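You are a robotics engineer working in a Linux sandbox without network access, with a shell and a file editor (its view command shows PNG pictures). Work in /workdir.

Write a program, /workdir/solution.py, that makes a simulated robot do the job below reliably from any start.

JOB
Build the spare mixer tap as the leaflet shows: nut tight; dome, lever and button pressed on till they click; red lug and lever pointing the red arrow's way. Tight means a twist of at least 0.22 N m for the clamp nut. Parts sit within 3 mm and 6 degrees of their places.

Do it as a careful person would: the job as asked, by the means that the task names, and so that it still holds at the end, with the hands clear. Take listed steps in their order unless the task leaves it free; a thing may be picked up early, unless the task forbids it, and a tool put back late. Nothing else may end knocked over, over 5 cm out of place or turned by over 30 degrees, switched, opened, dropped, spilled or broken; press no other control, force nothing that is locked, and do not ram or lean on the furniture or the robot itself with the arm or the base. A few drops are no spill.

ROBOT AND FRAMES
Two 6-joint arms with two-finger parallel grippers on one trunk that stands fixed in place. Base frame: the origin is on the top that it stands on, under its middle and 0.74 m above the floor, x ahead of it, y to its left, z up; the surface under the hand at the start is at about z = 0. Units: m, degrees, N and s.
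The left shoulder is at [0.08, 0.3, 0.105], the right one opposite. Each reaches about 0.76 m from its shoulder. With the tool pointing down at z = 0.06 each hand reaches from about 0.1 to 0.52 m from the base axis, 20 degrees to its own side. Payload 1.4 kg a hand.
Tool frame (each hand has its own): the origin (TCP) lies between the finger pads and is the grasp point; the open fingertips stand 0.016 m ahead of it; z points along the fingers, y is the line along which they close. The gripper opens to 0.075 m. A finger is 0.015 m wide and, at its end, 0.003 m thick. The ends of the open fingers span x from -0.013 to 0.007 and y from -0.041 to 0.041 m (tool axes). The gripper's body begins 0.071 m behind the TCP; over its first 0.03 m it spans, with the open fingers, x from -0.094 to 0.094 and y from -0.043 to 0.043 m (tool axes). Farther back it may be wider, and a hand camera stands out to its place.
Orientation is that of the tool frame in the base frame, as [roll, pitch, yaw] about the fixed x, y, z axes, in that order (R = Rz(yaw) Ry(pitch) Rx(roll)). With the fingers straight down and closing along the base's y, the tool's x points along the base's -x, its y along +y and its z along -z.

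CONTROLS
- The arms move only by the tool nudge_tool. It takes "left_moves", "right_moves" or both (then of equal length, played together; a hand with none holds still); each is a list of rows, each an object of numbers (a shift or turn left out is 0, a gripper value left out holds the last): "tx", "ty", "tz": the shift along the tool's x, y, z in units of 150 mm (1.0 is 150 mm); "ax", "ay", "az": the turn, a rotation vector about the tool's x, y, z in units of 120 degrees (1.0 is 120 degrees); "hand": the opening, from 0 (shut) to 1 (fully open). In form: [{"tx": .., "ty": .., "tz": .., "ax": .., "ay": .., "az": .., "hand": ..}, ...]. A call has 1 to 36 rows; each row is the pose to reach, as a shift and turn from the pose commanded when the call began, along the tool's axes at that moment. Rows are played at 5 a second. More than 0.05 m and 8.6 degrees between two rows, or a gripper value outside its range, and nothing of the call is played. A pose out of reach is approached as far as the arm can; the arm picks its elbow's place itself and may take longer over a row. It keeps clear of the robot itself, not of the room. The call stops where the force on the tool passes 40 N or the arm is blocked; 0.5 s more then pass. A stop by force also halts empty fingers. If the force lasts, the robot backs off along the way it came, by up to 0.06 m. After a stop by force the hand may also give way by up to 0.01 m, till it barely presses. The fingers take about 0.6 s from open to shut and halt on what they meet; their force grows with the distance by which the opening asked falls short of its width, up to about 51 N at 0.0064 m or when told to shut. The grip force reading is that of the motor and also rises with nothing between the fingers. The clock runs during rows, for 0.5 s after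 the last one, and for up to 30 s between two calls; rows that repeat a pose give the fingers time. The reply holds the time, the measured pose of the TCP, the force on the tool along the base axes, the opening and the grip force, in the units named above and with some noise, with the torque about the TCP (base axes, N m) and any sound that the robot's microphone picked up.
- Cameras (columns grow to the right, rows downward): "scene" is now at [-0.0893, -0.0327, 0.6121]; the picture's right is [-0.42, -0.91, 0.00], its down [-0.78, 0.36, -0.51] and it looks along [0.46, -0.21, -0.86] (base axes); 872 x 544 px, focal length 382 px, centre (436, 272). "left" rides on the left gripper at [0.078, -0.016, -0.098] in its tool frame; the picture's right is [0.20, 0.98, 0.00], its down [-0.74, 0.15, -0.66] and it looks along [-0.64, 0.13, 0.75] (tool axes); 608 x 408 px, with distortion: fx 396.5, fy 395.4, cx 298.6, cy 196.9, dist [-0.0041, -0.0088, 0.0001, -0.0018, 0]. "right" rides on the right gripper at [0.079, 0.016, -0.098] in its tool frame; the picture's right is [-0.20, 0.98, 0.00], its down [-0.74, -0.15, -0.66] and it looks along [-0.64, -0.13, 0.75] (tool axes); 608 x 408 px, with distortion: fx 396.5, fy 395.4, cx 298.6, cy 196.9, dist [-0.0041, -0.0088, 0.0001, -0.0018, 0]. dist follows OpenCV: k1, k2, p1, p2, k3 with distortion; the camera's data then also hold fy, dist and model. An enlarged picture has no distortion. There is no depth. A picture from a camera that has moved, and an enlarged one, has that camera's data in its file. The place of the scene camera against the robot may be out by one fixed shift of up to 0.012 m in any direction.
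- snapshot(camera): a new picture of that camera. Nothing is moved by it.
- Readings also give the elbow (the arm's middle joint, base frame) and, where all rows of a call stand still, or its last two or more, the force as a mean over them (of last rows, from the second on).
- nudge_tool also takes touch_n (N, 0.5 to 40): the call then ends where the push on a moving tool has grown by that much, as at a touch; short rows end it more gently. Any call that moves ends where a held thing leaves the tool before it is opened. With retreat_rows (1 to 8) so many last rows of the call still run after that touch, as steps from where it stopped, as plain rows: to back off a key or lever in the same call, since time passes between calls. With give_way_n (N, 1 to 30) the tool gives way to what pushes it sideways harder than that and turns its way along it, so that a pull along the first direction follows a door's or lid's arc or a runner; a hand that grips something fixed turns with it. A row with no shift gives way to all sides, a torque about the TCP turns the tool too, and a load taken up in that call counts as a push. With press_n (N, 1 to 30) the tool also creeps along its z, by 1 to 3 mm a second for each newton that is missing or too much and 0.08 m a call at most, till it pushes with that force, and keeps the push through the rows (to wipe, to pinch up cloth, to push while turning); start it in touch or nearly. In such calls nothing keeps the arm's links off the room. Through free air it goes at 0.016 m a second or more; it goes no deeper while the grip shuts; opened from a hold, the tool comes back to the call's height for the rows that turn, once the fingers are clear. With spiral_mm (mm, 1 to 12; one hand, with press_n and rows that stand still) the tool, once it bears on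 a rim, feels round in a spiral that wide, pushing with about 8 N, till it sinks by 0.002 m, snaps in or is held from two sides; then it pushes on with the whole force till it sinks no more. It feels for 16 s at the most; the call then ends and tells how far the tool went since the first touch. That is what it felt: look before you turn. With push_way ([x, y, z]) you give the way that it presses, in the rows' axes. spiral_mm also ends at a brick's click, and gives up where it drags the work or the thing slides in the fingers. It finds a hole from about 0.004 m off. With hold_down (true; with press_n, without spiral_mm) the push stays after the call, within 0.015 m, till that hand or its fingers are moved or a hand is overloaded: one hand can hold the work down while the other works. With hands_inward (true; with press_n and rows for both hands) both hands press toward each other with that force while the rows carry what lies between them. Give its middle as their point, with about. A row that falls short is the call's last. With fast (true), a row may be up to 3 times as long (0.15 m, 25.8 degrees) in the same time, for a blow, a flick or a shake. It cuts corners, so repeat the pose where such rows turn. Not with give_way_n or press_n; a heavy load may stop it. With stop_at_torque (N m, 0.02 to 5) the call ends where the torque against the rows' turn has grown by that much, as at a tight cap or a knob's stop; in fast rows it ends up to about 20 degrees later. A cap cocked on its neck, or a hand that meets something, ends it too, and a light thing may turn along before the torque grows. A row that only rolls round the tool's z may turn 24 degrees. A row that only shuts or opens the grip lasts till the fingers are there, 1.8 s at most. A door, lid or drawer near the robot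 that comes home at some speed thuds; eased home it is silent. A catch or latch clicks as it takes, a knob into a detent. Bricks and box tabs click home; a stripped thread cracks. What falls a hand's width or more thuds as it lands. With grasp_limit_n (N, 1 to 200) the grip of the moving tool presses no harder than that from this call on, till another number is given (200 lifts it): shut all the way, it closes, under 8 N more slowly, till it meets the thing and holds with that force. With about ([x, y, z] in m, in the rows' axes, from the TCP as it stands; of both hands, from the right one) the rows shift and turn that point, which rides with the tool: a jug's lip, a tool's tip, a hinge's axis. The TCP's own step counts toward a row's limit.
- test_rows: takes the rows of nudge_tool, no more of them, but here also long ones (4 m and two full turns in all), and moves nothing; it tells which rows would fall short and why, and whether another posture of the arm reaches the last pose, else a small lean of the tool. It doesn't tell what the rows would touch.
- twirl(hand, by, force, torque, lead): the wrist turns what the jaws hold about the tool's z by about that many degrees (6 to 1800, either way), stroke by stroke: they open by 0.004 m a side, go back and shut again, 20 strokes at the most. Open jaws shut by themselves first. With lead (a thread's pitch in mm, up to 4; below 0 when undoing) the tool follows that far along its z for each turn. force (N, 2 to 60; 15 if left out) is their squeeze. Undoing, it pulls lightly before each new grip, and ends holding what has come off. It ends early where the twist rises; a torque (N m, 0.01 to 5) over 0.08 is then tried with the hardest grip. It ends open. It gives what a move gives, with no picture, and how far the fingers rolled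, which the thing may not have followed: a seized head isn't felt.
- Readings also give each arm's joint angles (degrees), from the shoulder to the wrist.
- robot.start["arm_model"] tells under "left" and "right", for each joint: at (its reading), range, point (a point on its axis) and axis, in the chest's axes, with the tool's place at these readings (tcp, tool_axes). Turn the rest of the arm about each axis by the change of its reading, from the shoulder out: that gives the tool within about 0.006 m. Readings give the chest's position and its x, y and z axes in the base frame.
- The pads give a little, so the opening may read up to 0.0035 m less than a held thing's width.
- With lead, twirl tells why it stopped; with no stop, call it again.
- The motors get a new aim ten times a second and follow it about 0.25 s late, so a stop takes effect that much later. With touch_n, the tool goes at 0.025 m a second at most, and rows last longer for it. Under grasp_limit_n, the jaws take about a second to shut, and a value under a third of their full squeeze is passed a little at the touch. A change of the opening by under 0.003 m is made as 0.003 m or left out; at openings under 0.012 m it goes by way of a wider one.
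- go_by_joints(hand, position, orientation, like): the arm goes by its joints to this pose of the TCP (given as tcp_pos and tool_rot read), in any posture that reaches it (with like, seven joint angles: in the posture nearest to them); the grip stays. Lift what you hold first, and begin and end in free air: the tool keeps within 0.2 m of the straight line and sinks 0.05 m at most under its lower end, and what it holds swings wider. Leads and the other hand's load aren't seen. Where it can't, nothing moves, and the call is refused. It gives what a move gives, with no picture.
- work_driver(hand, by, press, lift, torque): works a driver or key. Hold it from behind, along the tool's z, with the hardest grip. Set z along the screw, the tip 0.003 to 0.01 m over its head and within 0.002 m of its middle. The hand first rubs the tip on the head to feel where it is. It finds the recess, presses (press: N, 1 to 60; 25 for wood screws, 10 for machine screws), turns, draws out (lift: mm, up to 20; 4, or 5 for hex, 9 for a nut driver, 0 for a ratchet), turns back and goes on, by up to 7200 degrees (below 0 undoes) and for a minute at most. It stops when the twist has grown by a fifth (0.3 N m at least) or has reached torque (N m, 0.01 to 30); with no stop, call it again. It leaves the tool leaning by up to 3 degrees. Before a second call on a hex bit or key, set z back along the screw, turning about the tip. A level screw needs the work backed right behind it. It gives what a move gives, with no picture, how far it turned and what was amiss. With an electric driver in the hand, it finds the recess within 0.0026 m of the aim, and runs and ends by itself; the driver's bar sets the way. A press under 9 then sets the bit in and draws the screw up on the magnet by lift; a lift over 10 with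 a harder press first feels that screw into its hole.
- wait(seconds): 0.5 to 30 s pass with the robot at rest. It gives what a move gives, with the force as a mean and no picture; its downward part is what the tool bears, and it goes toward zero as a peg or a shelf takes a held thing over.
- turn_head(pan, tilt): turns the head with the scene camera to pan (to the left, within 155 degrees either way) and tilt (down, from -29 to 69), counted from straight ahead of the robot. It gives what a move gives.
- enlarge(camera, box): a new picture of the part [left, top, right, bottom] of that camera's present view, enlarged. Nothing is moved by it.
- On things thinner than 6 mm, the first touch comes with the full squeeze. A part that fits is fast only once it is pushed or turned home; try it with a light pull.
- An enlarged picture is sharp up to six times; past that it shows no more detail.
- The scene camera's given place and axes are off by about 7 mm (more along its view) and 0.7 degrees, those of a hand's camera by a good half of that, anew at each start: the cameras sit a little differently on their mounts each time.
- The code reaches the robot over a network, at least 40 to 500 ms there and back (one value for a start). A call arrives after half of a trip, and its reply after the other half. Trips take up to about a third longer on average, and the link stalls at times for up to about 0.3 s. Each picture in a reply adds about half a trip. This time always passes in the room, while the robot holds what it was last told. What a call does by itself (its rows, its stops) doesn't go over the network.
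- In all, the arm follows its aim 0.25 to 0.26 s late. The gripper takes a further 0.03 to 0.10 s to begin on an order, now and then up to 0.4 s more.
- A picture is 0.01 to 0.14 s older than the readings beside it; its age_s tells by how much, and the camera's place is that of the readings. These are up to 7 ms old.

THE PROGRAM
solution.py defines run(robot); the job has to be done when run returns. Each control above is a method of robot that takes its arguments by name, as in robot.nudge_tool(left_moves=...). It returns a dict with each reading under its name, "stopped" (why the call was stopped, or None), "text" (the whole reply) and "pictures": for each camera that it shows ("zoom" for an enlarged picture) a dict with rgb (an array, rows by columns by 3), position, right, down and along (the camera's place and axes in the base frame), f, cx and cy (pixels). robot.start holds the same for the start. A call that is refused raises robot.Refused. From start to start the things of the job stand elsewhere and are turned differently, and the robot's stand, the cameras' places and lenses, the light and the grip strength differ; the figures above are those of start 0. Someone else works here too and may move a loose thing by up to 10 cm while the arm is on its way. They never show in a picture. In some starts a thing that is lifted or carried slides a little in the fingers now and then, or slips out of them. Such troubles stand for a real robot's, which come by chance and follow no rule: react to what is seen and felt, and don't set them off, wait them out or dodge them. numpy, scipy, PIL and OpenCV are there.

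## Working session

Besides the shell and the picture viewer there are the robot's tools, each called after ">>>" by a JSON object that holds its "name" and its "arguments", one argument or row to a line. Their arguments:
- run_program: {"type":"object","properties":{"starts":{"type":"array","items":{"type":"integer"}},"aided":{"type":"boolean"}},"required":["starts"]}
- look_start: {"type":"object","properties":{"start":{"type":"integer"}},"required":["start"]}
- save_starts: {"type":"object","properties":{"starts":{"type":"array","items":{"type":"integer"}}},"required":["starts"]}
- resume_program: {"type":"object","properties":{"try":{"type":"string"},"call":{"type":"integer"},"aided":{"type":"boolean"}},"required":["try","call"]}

Start 0 reads:
time_s: 0.0
left_tcp_pos: [0.3922, 0.2966, 0.1133]
left_tool_rot: [-179.7, -2.3, -180.0]
left_force: [0.9, 0.2, -0.6]
left_moment: [0.01, 0.0, 0.0]
left_opening: 0.0749
left_gripper_force: 0.0
left_joint angles: [0.4, 25.6, 0.0, 76.2, 80.5, 89.6, 0.4]
left_elbow: [0.194, 0.299, 0.3429]
right_tcp_pos: [0.3995, -0.2966, 0.1186]
right_tool_rot: [179.7, -1.5, -179.9]
right_force: [0.6, 0.9, -1.0]
right_moment: [0.03, 0.0, 0.03]
right_opening: 0.0749
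right_gripper_force: 0.0
right_joint angles: [0.4, 26.6, 0.0, 73.4, 81.5, 89.7, 0.3]
right_elbow: [0.198, -0.2992, 0.3409]
chest position: [-0.0, 0.0001, 0.1049]
chest axes: [[1.0, 0.0, 0.0], [0.0, 1.0, 0.0], [0.0, 0.0, 1.0]]
head pan, tilt: [-24.8, 59.2]
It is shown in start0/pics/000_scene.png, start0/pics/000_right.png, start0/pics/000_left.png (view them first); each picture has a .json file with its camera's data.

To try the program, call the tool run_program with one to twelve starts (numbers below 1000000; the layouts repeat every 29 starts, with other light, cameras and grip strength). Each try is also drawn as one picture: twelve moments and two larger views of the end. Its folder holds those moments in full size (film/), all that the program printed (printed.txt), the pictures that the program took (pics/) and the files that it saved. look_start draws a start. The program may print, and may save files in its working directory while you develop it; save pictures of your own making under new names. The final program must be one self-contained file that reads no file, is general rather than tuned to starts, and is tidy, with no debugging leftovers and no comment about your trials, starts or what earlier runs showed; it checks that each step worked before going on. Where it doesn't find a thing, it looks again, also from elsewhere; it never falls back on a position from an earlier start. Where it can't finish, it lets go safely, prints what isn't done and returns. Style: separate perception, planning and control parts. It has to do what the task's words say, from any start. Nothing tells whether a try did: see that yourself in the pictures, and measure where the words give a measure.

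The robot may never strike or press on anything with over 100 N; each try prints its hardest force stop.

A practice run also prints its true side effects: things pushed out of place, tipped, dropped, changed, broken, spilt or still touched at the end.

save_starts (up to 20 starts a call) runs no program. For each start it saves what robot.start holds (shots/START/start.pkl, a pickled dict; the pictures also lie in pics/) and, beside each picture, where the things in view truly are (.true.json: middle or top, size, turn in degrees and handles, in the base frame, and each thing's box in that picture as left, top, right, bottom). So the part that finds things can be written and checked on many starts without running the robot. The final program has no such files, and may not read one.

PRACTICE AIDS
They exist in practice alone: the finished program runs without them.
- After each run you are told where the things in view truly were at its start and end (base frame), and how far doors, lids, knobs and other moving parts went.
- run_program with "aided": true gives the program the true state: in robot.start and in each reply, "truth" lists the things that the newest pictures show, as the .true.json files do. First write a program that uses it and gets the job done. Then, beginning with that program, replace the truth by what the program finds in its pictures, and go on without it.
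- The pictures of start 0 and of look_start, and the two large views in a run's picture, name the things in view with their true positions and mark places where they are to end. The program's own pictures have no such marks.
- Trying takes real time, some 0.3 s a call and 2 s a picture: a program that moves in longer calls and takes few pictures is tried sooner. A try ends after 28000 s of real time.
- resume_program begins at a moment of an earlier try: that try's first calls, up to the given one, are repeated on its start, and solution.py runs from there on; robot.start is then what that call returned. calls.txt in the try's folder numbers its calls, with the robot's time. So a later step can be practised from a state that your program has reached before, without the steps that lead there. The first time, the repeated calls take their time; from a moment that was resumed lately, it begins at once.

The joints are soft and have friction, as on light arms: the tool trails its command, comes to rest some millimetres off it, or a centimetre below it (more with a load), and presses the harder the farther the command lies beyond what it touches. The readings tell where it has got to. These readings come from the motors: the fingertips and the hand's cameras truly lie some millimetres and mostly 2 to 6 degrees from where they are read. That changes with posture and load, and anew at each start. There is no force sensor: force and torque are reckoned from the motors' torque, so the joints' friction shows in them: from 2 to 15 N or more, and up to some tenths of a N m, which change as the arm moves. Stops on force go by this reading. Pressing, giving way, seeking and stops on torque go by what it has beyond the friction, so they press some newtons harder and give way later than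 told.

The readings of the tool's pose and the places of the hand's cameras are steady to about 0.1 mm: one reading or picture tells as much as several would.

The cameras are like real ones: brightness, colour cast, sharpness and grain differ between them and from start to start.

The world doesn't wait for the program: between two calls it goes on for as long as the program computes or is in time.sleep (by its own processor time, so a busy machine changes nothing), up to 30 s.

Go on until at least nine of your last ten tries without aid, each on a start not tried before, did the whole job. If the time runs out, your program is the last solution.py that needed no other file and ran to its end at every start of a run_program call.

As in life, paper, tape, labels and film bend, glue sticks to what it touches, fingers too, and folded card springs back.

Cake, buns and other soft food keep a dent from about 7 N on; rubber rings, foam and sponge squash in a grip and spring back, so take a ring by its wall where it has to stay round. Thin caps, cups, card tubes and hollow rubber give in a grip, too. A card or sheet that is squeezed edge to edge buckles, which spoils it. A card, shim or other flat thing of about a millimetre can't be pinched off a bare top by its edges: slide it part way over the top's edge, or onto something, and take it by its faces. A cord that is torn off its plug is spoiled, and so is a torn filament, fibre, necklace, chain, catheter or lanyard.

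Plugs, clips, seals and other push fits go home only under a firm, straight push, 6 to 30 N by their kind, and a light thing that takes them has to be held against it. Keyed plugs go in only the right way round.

```bash
cd /workdir; ls -laR . | head -60; cat start0/pics/*.json; nproc; python3 -c "import cv2, scipy, numpy; print(cv2.__version__, scipy.__version__, numpy.__version__)"; pip list 2>/dev/null
```

```text
.:
total 16
drwxr-xr-x  4 agent agent 4096 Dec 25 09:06 .
drwxr-xr-x 22 root  root  4096 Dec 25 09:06 ..
drwxr-xr-x  2 agent agent 4096 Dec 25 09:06 pics
drwxr-xr-x  3 agent agent 4096 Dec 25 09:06 start0

./pics:
total 8
drwxr-xr-x 2 agent agent 4096 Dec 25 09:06 .
drwxr-xr-x 4 agent agent 4096 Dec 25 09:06 ..

./start0:
total 12
drwxr-xr-x 3 agent agent 4096 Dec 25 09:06 .
drwxr-xr-x 4 agent agent 4096 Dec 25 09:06 ..
drwxr-xr-x 2 agent agent 4096 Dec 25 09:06 pics

./start0/pics:
total 1296
drwxr-xr-x 2 agent agent   4096 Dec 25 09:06 .
drwxr-xr-x 3 agent agent   4096 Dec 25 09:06 ..
-rw-r--r-- 1 agent agent    275 Jan  1  1970 000_left.json
-rw-r--r-- 1 agent agent 268110 Jan  1  1970 000_left.png
-rw-r--r-- 1 agent agent    278 Jan  1  1970 000_right.json
-rw-r--r-- 1 agent agent 313003 Jan  1  1970 000_right.png
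-rw-r--r-- 1 agent agent    200 Jan  1  1970 000_scene.json
-rw-r--r-- 1 agent agent 718825 Jan  1  1970 000_scene.png
{"position": [0.3172, 0.282, 0.2146], "right": [-0.2046, 0.9788, 0.0027], "down": [0.7644, 0.1581, 0.625], "along": [0.6113, 0.1299, -0.7806], "f": 396.5, "cx": 298.6, "cy": 196.9, "fy": 395.4, "dist": [-0.0041, -0.0088, 0.0001, -0.0018, 0], "model": "radial", "age_s": 0.03}{"position": [0.3232, -0.2815, 0.219], "right": [0.2009, 0.9796, 0.0002], "down": [0.756, -0.1552, 0.6359], "along": [0.6229, -0.1276, -0.7718], "f": 396.5, "cx": 298.6, "cy": 196.9, "fy": 395.4, "dist": [-0.0041, -0.0088, 0.0001, -0.0018, 0], "model": "radial", "age_s": 0.052}{"position": [-0.0893, -0.0327, 0.6121], "right": [-0.4197, -0.9077, 0.0], "down": [-0.7796, 0.3605, -0.5121], "along": [0.4648, -0.2149, -0.859], "f": 381.6, "cx": 436.0, "cy": 272.0, "age_s": 0.025}2
4.12.0 1.16.1 2.3.5
```

View /workdir/start0/pics/000_scene.png

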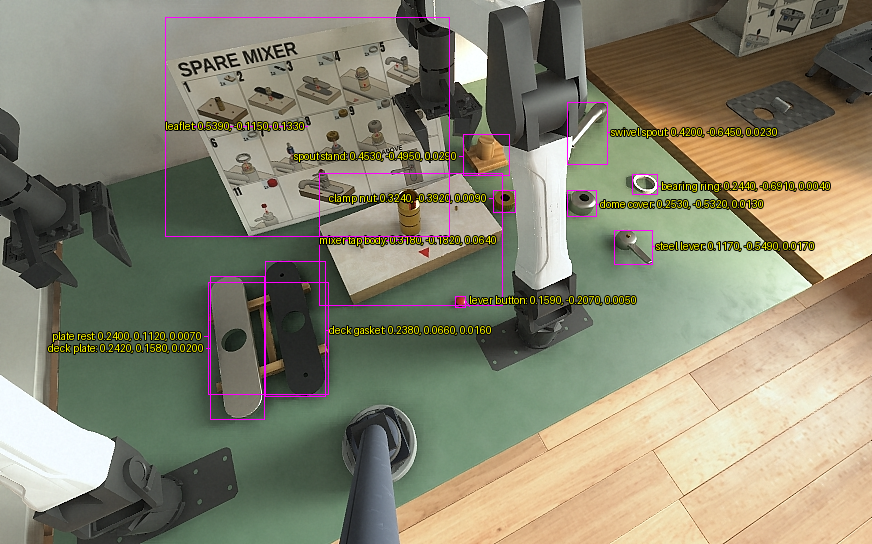

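View /workdir/start0/pics/000_right.png

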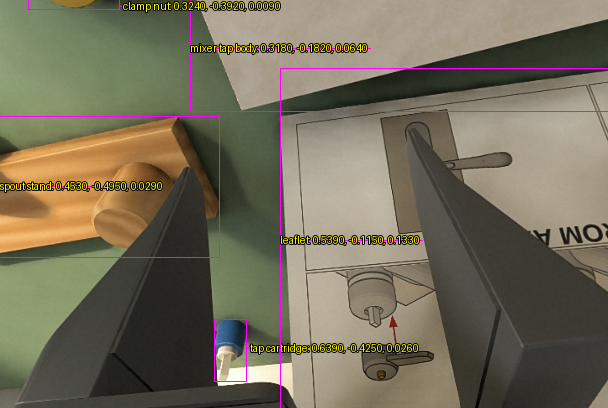

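View /workdir/start0/pics/000_left.png

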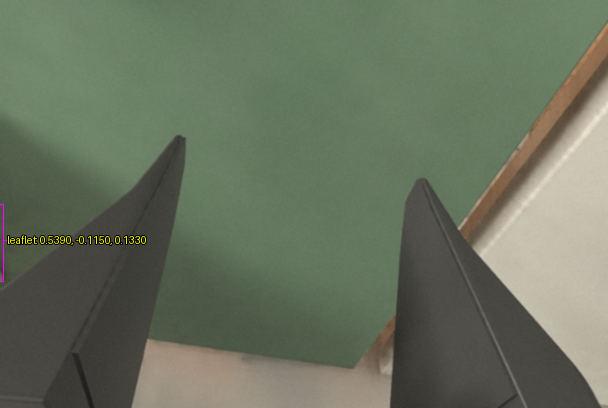

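>>> {"name": "save_starts", "arguments": {
  "starts": [0,1,2,3,4,5,6,7,8,9,10,11,12,13,14,15,16,17,18,19]
}}

```text
shots/0: start.pkl, pics/000_scene.true.json, pics/000_right.true.json, pics/000_left.true.json
shots/1: start.pkl, pics/000_scene.true.json, pics/000_right.true.json, pics/000_left.true.json
shots/2: start.pkl, pics/000_scene.true.json, pics/000_right.true.json, pics/000_left.true.json
shots/3: start.pkl, pics/000_scene.true.json, pics/000_right.true.json, pics/000_left.true.json
shots/4: start.pkl, pics/000_scene.true.json, pics/000_right.true.json, pics/000_left.true.json
shots/5: start.pkl, pics/000_scene.true.json, pics/000_right.true.json, pics/000_left.true.json
shots/6: start.pkl, pics/000_scene.true.json, pics/000_right.true.json, pics/000_left.true.json
shots/7: start.pkl, pics/000_scene.true.json, pics/000_right.true.json, pics/000_left.true.json
shots/8: start.pkl, pics/000_scene.true.json, pics/000_right.true.json, pics/000_left.true.json
shots/9: start.pkl, pics/000_scene.true.json, pics/000_right.true.json, pics/000_left.true.json
shots/10: start.pkl, pics/000_scene.true.json, pics/000_right.true.json, pics/000_left.true.json
shots/11: start.pkl, pics/000_scene.true.json, pics/000_right.true.json, pics/000_left.true.json
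shots/12: start.pkl, pics/000_scene.true.json, pics/000_right.true.json, pics/000_left.true.json
shots/13: start.pkl, pics/000_scene.true.json, pics/000_right.true.json, pics/000_left.true.json
shots/14: start.pkl, pics/000_scene.true.json, pics/000_right.true.json, pics/000_left.true.json
shots/15: start.pkl, pics/000_scene.true.json, pics/000_right.true.json, pics/000_left.true.json
shots/16: start.pkl, pics/000_scene.true.json, pics/000_right.true.json, pics/000_left.true.json
shots/17: start.pkl, pics/000_scene.true.json, pics/000_right.true.json, pics/000_left.true.json
shots/18: start.pkl, pics/000_scene.true.json, pics/000_right.true.json, pics/000_left.true.json
shots/19: start.pkl, pics/000_scene.true.json, pics/000_right.true.json, pics/000_left.true.json
```

```bash
cd /workdir; ls -R shots | head -40; cat shots/0/pics/*scene.true.json
```

```text
shots:
0
1
10
11
12
13
14
15
16
17
18
19
2
3
4
5
6
7
8
9

shots/0:
pics
start.pkl

shots/0/pics:
000_left.json
000_left.png
000_left.true.json
000_right.json
000_right.png
000_right.true.json
000_scene.json
000_scene.png
000_scene.true.json

shots/1:
pics
start.pkl
{"time_s": 0.0, "things": [{"name": "mixer tap body", "centre": [0.318, -0.182, 0.064], "size": [0.3, 0.16, 0.127], "yaw": -88.0, "tilt": 0, "foot_top_z": [0.0, 0.127], "box": [319, 173, 502, 305]}, {"name": "deck gasket", "centre": [0.238, 0.066, 0.016], "size": [0.254, 0.056, 0.004], "yaw": -3.0, "tilt": 0, "foot_top_z": [0.014, 0.018], "box": [265, 261, 325, 396]}, {"name": "deck plate", "centre": [0.242, 0.158, 0.02], "size": [0.252, 0.055, 0.011], "yaw": -3.0, "tilt": 0, "foot_top_z": [0.014, 0.025], "box": [210, 276, 264, 419]}, {"name": "swivel spout", "centre": [0.42, -0.645, 0.023], "size": [0.049, 0.22, 0.126], "yaw": 26.0, "tilt": 30, "foot_top_z":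 [-0.086, 0.133], "box": [567, 102, 607, 164]}, {"name": "bearing ring", "centre": [0.244, -0.691, 0.004], "size": [0.048, 0.048, 0.008], "yaw": -87.0, "tilt": 0, "foot_top_z": [0.0, 0.008], "box": [632, 174, 657, 194]}, {"name": "tap cartridge", "centre": [0.639, -0.425, 0.026], "size": [0.028, 0.031, 0.052], "yaw": -30.0, "tilt": 0, "foot_top_z": [0.0, 0.052]}, {"name": "clamp nut", "centre": [0.324, -0.392, 0.009], "size": [0.043, 0.043, 0.018], "yaw": 35.0, "tilt": 0, "foot_top_z": [0.0, 0.018], "box": [493, 190, 515, 212]}, {"name": "dome cover", "centre": [0.253, -0.532, 0.013], "size": [0.05, 0.05, 0.026], "yaw": -77.0, "tilt": 0, "foot_top_z": [0.0, 0.026], "box": [567, 190, 596, 216]}, {"name": "steel lever", "centre": [0.117, -0.549, 0.017], "size": [0.036, 0.086, 0.034], "yaw": -99.0, "tilt": 0, "foot_top_z": [0.0, 0.034], "box": [614, 230, 652, 264]}, {"name": "lever button", "centre": [0.159, -0.207, 0.005], "size": [0.017, 0.017, 0.01], "yaw": -44.0, "tilt": 0, "foot_top_z": [0.0, 0.011], "box": [455, 296, 465, 307]}, {"name": "spout stand", "centre": [0.453, -0.495, 0.029], "size": [0.23, 0.072, 0.057], "yaw": -90.0, "tilt": 0, "foot_top_z": [0.0, 0.057], "box": [463, 134, 509, 175]}, {"name": "leaflet", "centre": [0.539, -0.115, 0.133], "size": [0.42, 0.193, 0.265], "yaw": -94.0, "tilt": 0, "foot_top_z": [0.0, 0.265], "box": [165, 17, 449, 236]}, {"name": "plate rest", "centre": [0.24, 0.112, 0.007], "size": [0.17, 0.14, 0.014], "yaw": -93.0, "tilt": 0, "foot_top_z": [0.0, 0.014], "box": [208, 282, 328, 394]}]}
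```

```bash
cd /workdir; cat > solution.py <<'EOF'
import numpy as np
def run(robot):
    print(robot.start.keys())
    print(robot.start['text'])
    print(robot.start['arm_model'])
    print([m for m in dir(robot) if not m.startswith('_')])
    # move right hand out of the way
    r = robot.nudge_tool(right_moves=[dict(ty=-0.3*k, tz=-0.2*k) for k in range(1,5)] if False else [dict(ty=0.25*k, tz=-0.15*k) for k in range(1,6)])
    print(r['text'])
    r = robot.turn_head(pan=-10, tilt=38)
    print(r['text'])
    r = robot.snapshot(camera='scene')
    print(r['text'])
EOF
python3 -c "
import pickle
d=pickle.load(open('shots/0/start.pkl','rb'))
for k,v in d.items():
    if k!='pictures': print(k,v)
print({k:{a:(b if a!='rgb' else b.shape) for a,b in v.items()} for k,v in d['pictures'].items()})
"
```

```text
stopped None
text time_s: 0.0
left_tcp_pos: [0.3922, 0.2966, 0.1133]
left_tool_rot: [-179.7, -2.3, -180.0]
left_force: [0.9, 0.2, -0.6]
left_moment: [0.01, 0.0, 0.0]
left_opening: 0.0749
left_gripper_force: 0.0
left_joint angles: [0.4, 25.6, 0.0, 76.2, 80.5, 89.6, 0.4]
left_elbow: [0.194, 0.299, 0.3429]
right_tcp_pos: [0.3995, -0.2966, 0.1186]
right_tool_rot: [179.7, -1.5, -179.9]
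right_force: [0.6, 0.9, -1.0]
right_moment: [0.03, 0.0, 0.03]
right_opening: 0.0749
right_gripper_force: 0.0
right_joint angles: [0.4, 26.6, 0.0, 73.4, 81.5, 89.7, 0.3]
right_elbow: [0.198, -0.2992, 0.3409]
chest position: [-0.0, 0.0001, 0.1049]
chest axes: [[1.0, 0.0, 0.0], [0.0, 1.0, 0.0], [0.0, 0.0, 1.0]]
head pan, tilt: [-24.8, 59.2]
time_s 0.0
left_tcp_pos [0.3922, 0.2966, 0.1133]
left_tool_rot [-179.7, -2.3, -180.0]
left_force [0.9, 0.2, -0.6]
left_moment [0.01, 0.0, 0.0]
left_opening 0.0749
left_gripper_force 0.0
left_joint angles [0.4, 25.6, 0.0, 76.2, 80.5, 89.6, 0.4]
left_elbow [0.194, 0.299, 0.3429]
right_tcp_pos [0.3995, -0.2966, 0.1186]
right_tool_rot [179.7, -1.5, -179.9]
right_force [0.6, 0.9, -1.0]
right_moment [0.03, 0.0, 0.03]
right_opening 0.0749
right_gripper_force 0.0
right_joint angles [0.4, 26.6, 0.0, 73.4, 81.5, 89.7, 0.3]
right_elbow [0.198, -0.2992, 0.3409]
chest position [-0.0, 0.0001, 0.1049]
chest axes [[1.0, 0.0, 0.0], [0.0, 1.0, 0.0], [0.0, 0.0, 1.0]]
head pan, tilt [-24.8, 59.2]
arm_model {'left': {'at': [0.36, 25.59, 0.0, 76.25, 80.5, 89.64, 0.4], 'range': [[-148.0, 173.0], [-88.0, 118.0], [0.0, 0.0], [2.0, 175.0], [-88.0, 88.0], [2.0, 178.0], [-118.0, 118.0]], 'point': [[0.06, 0.3, -0.0409], [0.08, 0.2999, 0.0], [0.08, 0.2999, 0.0], [0.194, 0.2991, 0.2381], [0.4461, 0.2976, 0.2466], [0.4826, 0.2974, 0.171], [0.4417, 0.2974, 0.1374]], 'axis': [[0.0, 0.0, -1.0], [0.0062, 1.0, 0.0], [0.0, 0.0, 0.0], [0.0062, 1.0, 0.0], [0.0062, 1.0, 0.0], [0.9991, -0.0062, -0.0409], [0.0409, 0.0061, 0.9991]], 'slides': [False, False, False, False, False, False, False], 'tcp': [0.3923, 0.2966, 0.0083], 'tool_axes': [[-0.9992, -0.0007, 0.0409], [-0.001, 1.0, -0.0061], [-0.0409, -0.0061, -0.9991]]}, 'right': {'at': [0.38, 26.58, 0.0, 73.41, 81.54, 89.69, 0.27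], 'range': [[-148.0, 173.0], [-88.0, 118.0], [0.0, 0.0], [2.0, 175.0], [-88.0, 88.0], [2.0, 178.0], [-118.0, 118.0]], 'point': [[0.06, -0.3, -0.0409], [0.08, -0.2998, 0.0], [0.08, -0.2998, 0.0], [0.1981, -0.2991, 0.2361], [0.4498, -0.2974, 0.2528], [0.4873, -0.2972, 0.1777], [0.4469, -0.2973, 0.1435]], 'axis': [[0.0, 0.0, 1.0], [-0.0066, 1.0, 0.0], [0.0, 0.0, 0.0], [-0.0066, 1.0, 0.0], [-0.0066, 1.0, 0.0], [-0.9996, -0.0066, 0.0266], [-0.0266, 0.0053, -0.9996]], 'slides': [False, False, False, False, False, False, False], 'tcp': [0.3994, -0.2966, 0.0137], 'tool_axes': [[-0.9996, -0.0019, 0.0266], [-0.0018, 1.0, 0.0054], [-0.0266, 0.0053, -0.9996]]}}
{'scene': {'position': array([-0.0893, -0.0327,  0.6121]), 'right': array([-0.4197, -0.9077,  0.    ]), 'down': array([-0.7796,  0.3605, -0.5121]), 'along': array([ 0.4648, -0.2149, -0.859 ]), 'f': 381.6, 'cx': 436.0, 'cy': 272.0, 'age_s': 0.025, 'rgb': (544, 872, 3)}, 'right': {'position': array([ 0.3232, -0.2815,  0.219 ]), 'right': array([2.009e-01, 9.796e-01, 2.000e-04]), 'down': array([ 0.756 , -0.1552,  0.6359]), 'along': array([ 0.6229, -0.1276, -0.7718]), 'f': 396.5, 'cx': 298.6, 'cy': 196.9, 'fy': 395.4, 'dist': array([-0.0041, -0.0088,  0.0001, -0.0018,  0.    ]), 'model': 'radial', 'age_s': 0.052, 'rgb': (408, 608, 3)}, 'left': {'position': array([0.3172, 0.282 , 0.2146]), 'right': array([-0.2046,  0.9788,  0.0027]), 'down': array([0.7644, 0.1581, 0.625 ]), 'along': array([ 0.6113,  0.1299, -0.7806]), 'f': 396.5, 'cx': 298.6, 'cy': 196.9, 'fy': 395.4, 'dist': array([-0.0041, -0.0088,  0.0001, -0.0018,  0.    ]), 'model': 'radial', 'age_s': 0.03, 'rgb': (408, 608, 3)}}
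```

>>> {"name": "save_starts", "arguments": {
  "starts": [20,21,22,23,24,25,26,27,28]
}}

```text
shots/20: start.pkl, pics/000_scene.true.json, pics/000_right.true.json, pics/000_left.true.json
shots/21: start.pkl, pics/000_scene.true.json, pics/000_right.true.json, pics/000_left.true.json
shots/22: start.pkl, pics/000_scene.true.json, pics/000_right.true.json, pics/000_left.true.json
shots/23: start.pkl, pics/000_scene.true.json, pics/000_right.true.json, pics/000_left.true.json
shots/24: start.pkl, pics/000_scene.true.json, pics/000_right.true.json, pics/000_left.true.json
shots/25: start.pkl, pics/000_scene.true.json, pics/000_right.true.json, pics/000_left.true.json
shots/26: start.pkl, pics/000_scene.true.json, pics/000_right.true.json, pics/000_left.true.json
shots/27: start.pkl, pics/000_scene.true.json, pics/000_right.true.json, pics/000_left.true.json
shots/28: start.pkl, pics/000_scene.true.json, pics/000_right.true.json, pics/000_left.true.json
```

```bash
cd /workdir; python3 - <<'EOF'
import json, numpy as np
from PIL import Image
names=None
for s in range(29):
    t=json.load(open(f'shots/{s}/pics/000_scene.true.json'))['things']
    print('start',s)
    for th in t:
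        print('   %-16s'%th['name'],th['centre'],th['size'],th['yaw'],th['tilt'], 'box' in th, {k:v for k,v in th.items() if k not in('name','centre','size','yaw','tilt','box','foot_top_z')}) if s<4 else None
import matplotlib
EOF
python3 - <<'EOF'
from PIL import Image
for k in range(0,30,6):
    im=Image.new('RGB',(872*2,544*3))
    for i in range(6):
        if k+i<29: im.paste(Image.open(f'/workdir/shots/{k+i}/pics/000_scene.png'),((i%2)*872,(i//2)*544))
    im.save(f'/tmp/m{k}.png')
EOF
```

```text
start 0
   mixer tap body   [0.318, -0.182, 0.064] [0.3, 0.16, 0.127] -88.0 0 True {}
   deck gasket      [0.238, 0.066, 0.016] [0.254, 0.056, 0.004] -3.0 0 True {}
   deck plate       [0.242, 0.158, 0.02] [0.252, 0.055, 0.011] -3.0 0 True {}
   swivel spout     [0.42, -0.645, 0.023] [0.049, 0.22, 0.126] 26.0 30 True {}
   bearing ring     [0.244, -0.691, 0.004] [0.048, 0.048, 0.008] -87.0 0 True {}
   tap cartridge    [0.639, -0.425, 0.026] [0.028, 0.031, 0.052] -30.0 0 False {}
   clamp nut        [0.324, -0.392, 0.009] [0.043, 0.043, 0.018] 35.0 0 True {}
   dome cover       [0.253, -0.532, 0.013] [0.05, 0.05, 0.026] -77.0 0 True {}
   steel lever      [0.117, -0.549, 0.017] [0.036, 0.086, 0.034] -99.0 0 True {}
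   lever button     [0.159, -0.207, 0.005] [0.017, 0.017, 0.01] -44.0 0 True {}
   spout stand      [0.453, -0.495, 0.029] [0.23, 0.072, 0.057] -90.0 0 True {}
   leaflet          [0.539, -0.115, 0.133] [0.42, 0.193, 0.265] -94.0 0 True {}
   plate rest       [0.24, 0.112, 0.007] [0.17, 0.14, 0.014] -93.0 0 True {}
start 1
   mixer tap body   [0.329, 0.231, 0.064] [0.3, 0.16, 0.127] -81.0 0 True {}
   deck gasket      [0.29, 0.468, 0.016] [0.254, 0.056, 0.004] 6.0 0 True {}
   deck plate       [0.28, 0.559, 0.02] [0.252, 0.055, 0.011] 6.0 0 True {}
   bearing ring     [0.317, 0.003, 0.004] [0.048, 0.048, 0.008] -156.0 0 True {}
   swivel spout     [0.5, -0.089, 0.028] [0.049, 0.22, 0.126] 112.0 33 True {}
   bearing ring     [0.327, -0.247, 0.004] [0.048, 0.048, 0.008] -91.0 0 True {}
   tap cartridge    [0.029, -0.107, 0.026] [0.028, 0.031, 0.052] 132.0 0 True {}
   clamp nut        [0.129, 0.066, 0.009] [0.043, 0.043, 0.018] 5.0 0 True {}
   dome cover       [0.107, -0.158, 0.013] [0.05, 0.05, 0.026] -9.0 0 True {}
   steel lever      [0.17, -0.065, 0.017] [0.036, 0.086, 0.034] 112.0 0 True {}
   lever button     [0.46, 0.36, 0.005] [0.017, 0.017, 0.01] 106.0 0 True {}
   leaflet          [0.604, 0.27, 0.133] [0.42, 0.193, 0.265] -90.0 0 True {}
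   spout stand      [0.502, -0.11, 0.029] [0.23, 0.072, 0.057] -61.0 0 True {}
   plate rest       [0.285, 0.514, 0.007] [0.17, 0.14, 0.014] -84.0 0 True {}
start 2
   mixer tap body   [0.381, 0.193, 0.064] [0.3, 0.16, 0.127] -96.0 0 True {}
   deck gasket      [0.246, 0.457, 0.016] [0.254, 0.056, 0.004] -19.0 0 True {}
   deck plate       [0.276, 0.544, 0.02] [0.252, 0.055, 0.011] -19.0 0 True {}
   bearing ring     [0.549, -0.001, 0.004] [0.048, 0.048, 0.008] 164.0 0 True {}
   swivel spout     [0.427, -0.197, 0.031] [0.049, 0.22, 0.126] -174.0 25 True {}
   bearing ring     [0.205, 0.206, 0.004] [0.048, 0.048, 0.008] 134.0 0 True {}
   tap cartridge    [0.257, 0.104, 0.026] [0.028, 0.031, 0.052] 175.0 0 True {}
   clamp nut        [0.284, -0.104, 0.009] [0.043, 0.043, 0.018] 61.0 0 True {}
   dome cover       [0.348, -0.223, 0.013] [0.05, 0.05, 0.026] 0.0 0 True {}
   steel lever      [0.105, -0.136, 0.017] [0.036, 0.086, 0.034] 102.0 0 True {}
   lever button     [0.333, -0.05, 0.005] [0.017, 0.017, 0.01] -101.0 0 True {}
   leaflet          [0.605, 0.282, 0.133] [0.42, 0.193, 0.265] -90.0 0 True {}
   spout stand      [0.448, -0.11, 0.029] [0.23, 0.072, 0.057] -88.0 0 True {}
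   plate rest       [0.261, 0.5, 0.007] [0.17, 0.14, 0.014] -109.0 0 True {}
start 3
   mixer tap body   [0.315, 0.135, 0.064] [0.3, 0.16, 0.127] -83.0 0 True {}
   deck gasket      [0.323, 0.392, 0.016] [0.254, 0.056, 0.004] -6.0 0 True {}
   deck plate       [0.332, 0.483, 0.02] [0.252, 0.055, 0.011] -6.0 0 True {}
   bearing ring     [0.269, -0.191, 0.004] [0.048, 0.048, 0.008] -169.0 0 True {}
   swivel spout     [0.496, -0.245, 0.031] [0.049, 0.22, 0.126] -166.0 25 True {}
   bearing ring     [0.571, -0.08, 0.004] [0.048, 0.048, 0.008] 162.0 0 True {}
   tap cartridge    [0.211, -0.096, 0.026] [0.028, 0.031, 0.052] 134.0 0 True {}
   clamp nut        [0.256, -0.274, 0.009] [0.043, 0.043, 0.018] -160.0 0 True {}
   dome cover       [0.351, -0.135, 0.013] [0.05, 0.05, 0.026] 85.0 0 True {}
   steel lever      [0.155, -0.211, 0.017] [0.036, 0.086, 0.034] 75.0 0 True {}
   lever button     [0.157, -0.123, 0.005] [0.017, 0.017, 0.01] -145.0 0 True {}
   spout stand      [0.453, -0.195, 0.029] [0.23, 0.072, 0.057] -90.0 0 True {}
   plate rest       [0.328, 0.438, 0.007] [0.17, 0.14, 0.014] -96.0 0 True {}
   leaflet          [0.575, 0.193, 0.133] [0.42, 0.193, 0.265] -90.0 0 True {}
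start 4
start 5
start 6
start 7
start 8
start 9
start 10
start 11
start 12
start 13
start 14
start 15
start 16
start 17
start 18
start 19
start 20
start 21
start 22
start 23
start 24
start 25
start 26
start 27
start 28Traceback (most recent call last):
  File "<stdin>", line 9, in <module>
ModuleNotFoundError: No module named 'matplotlib'
```

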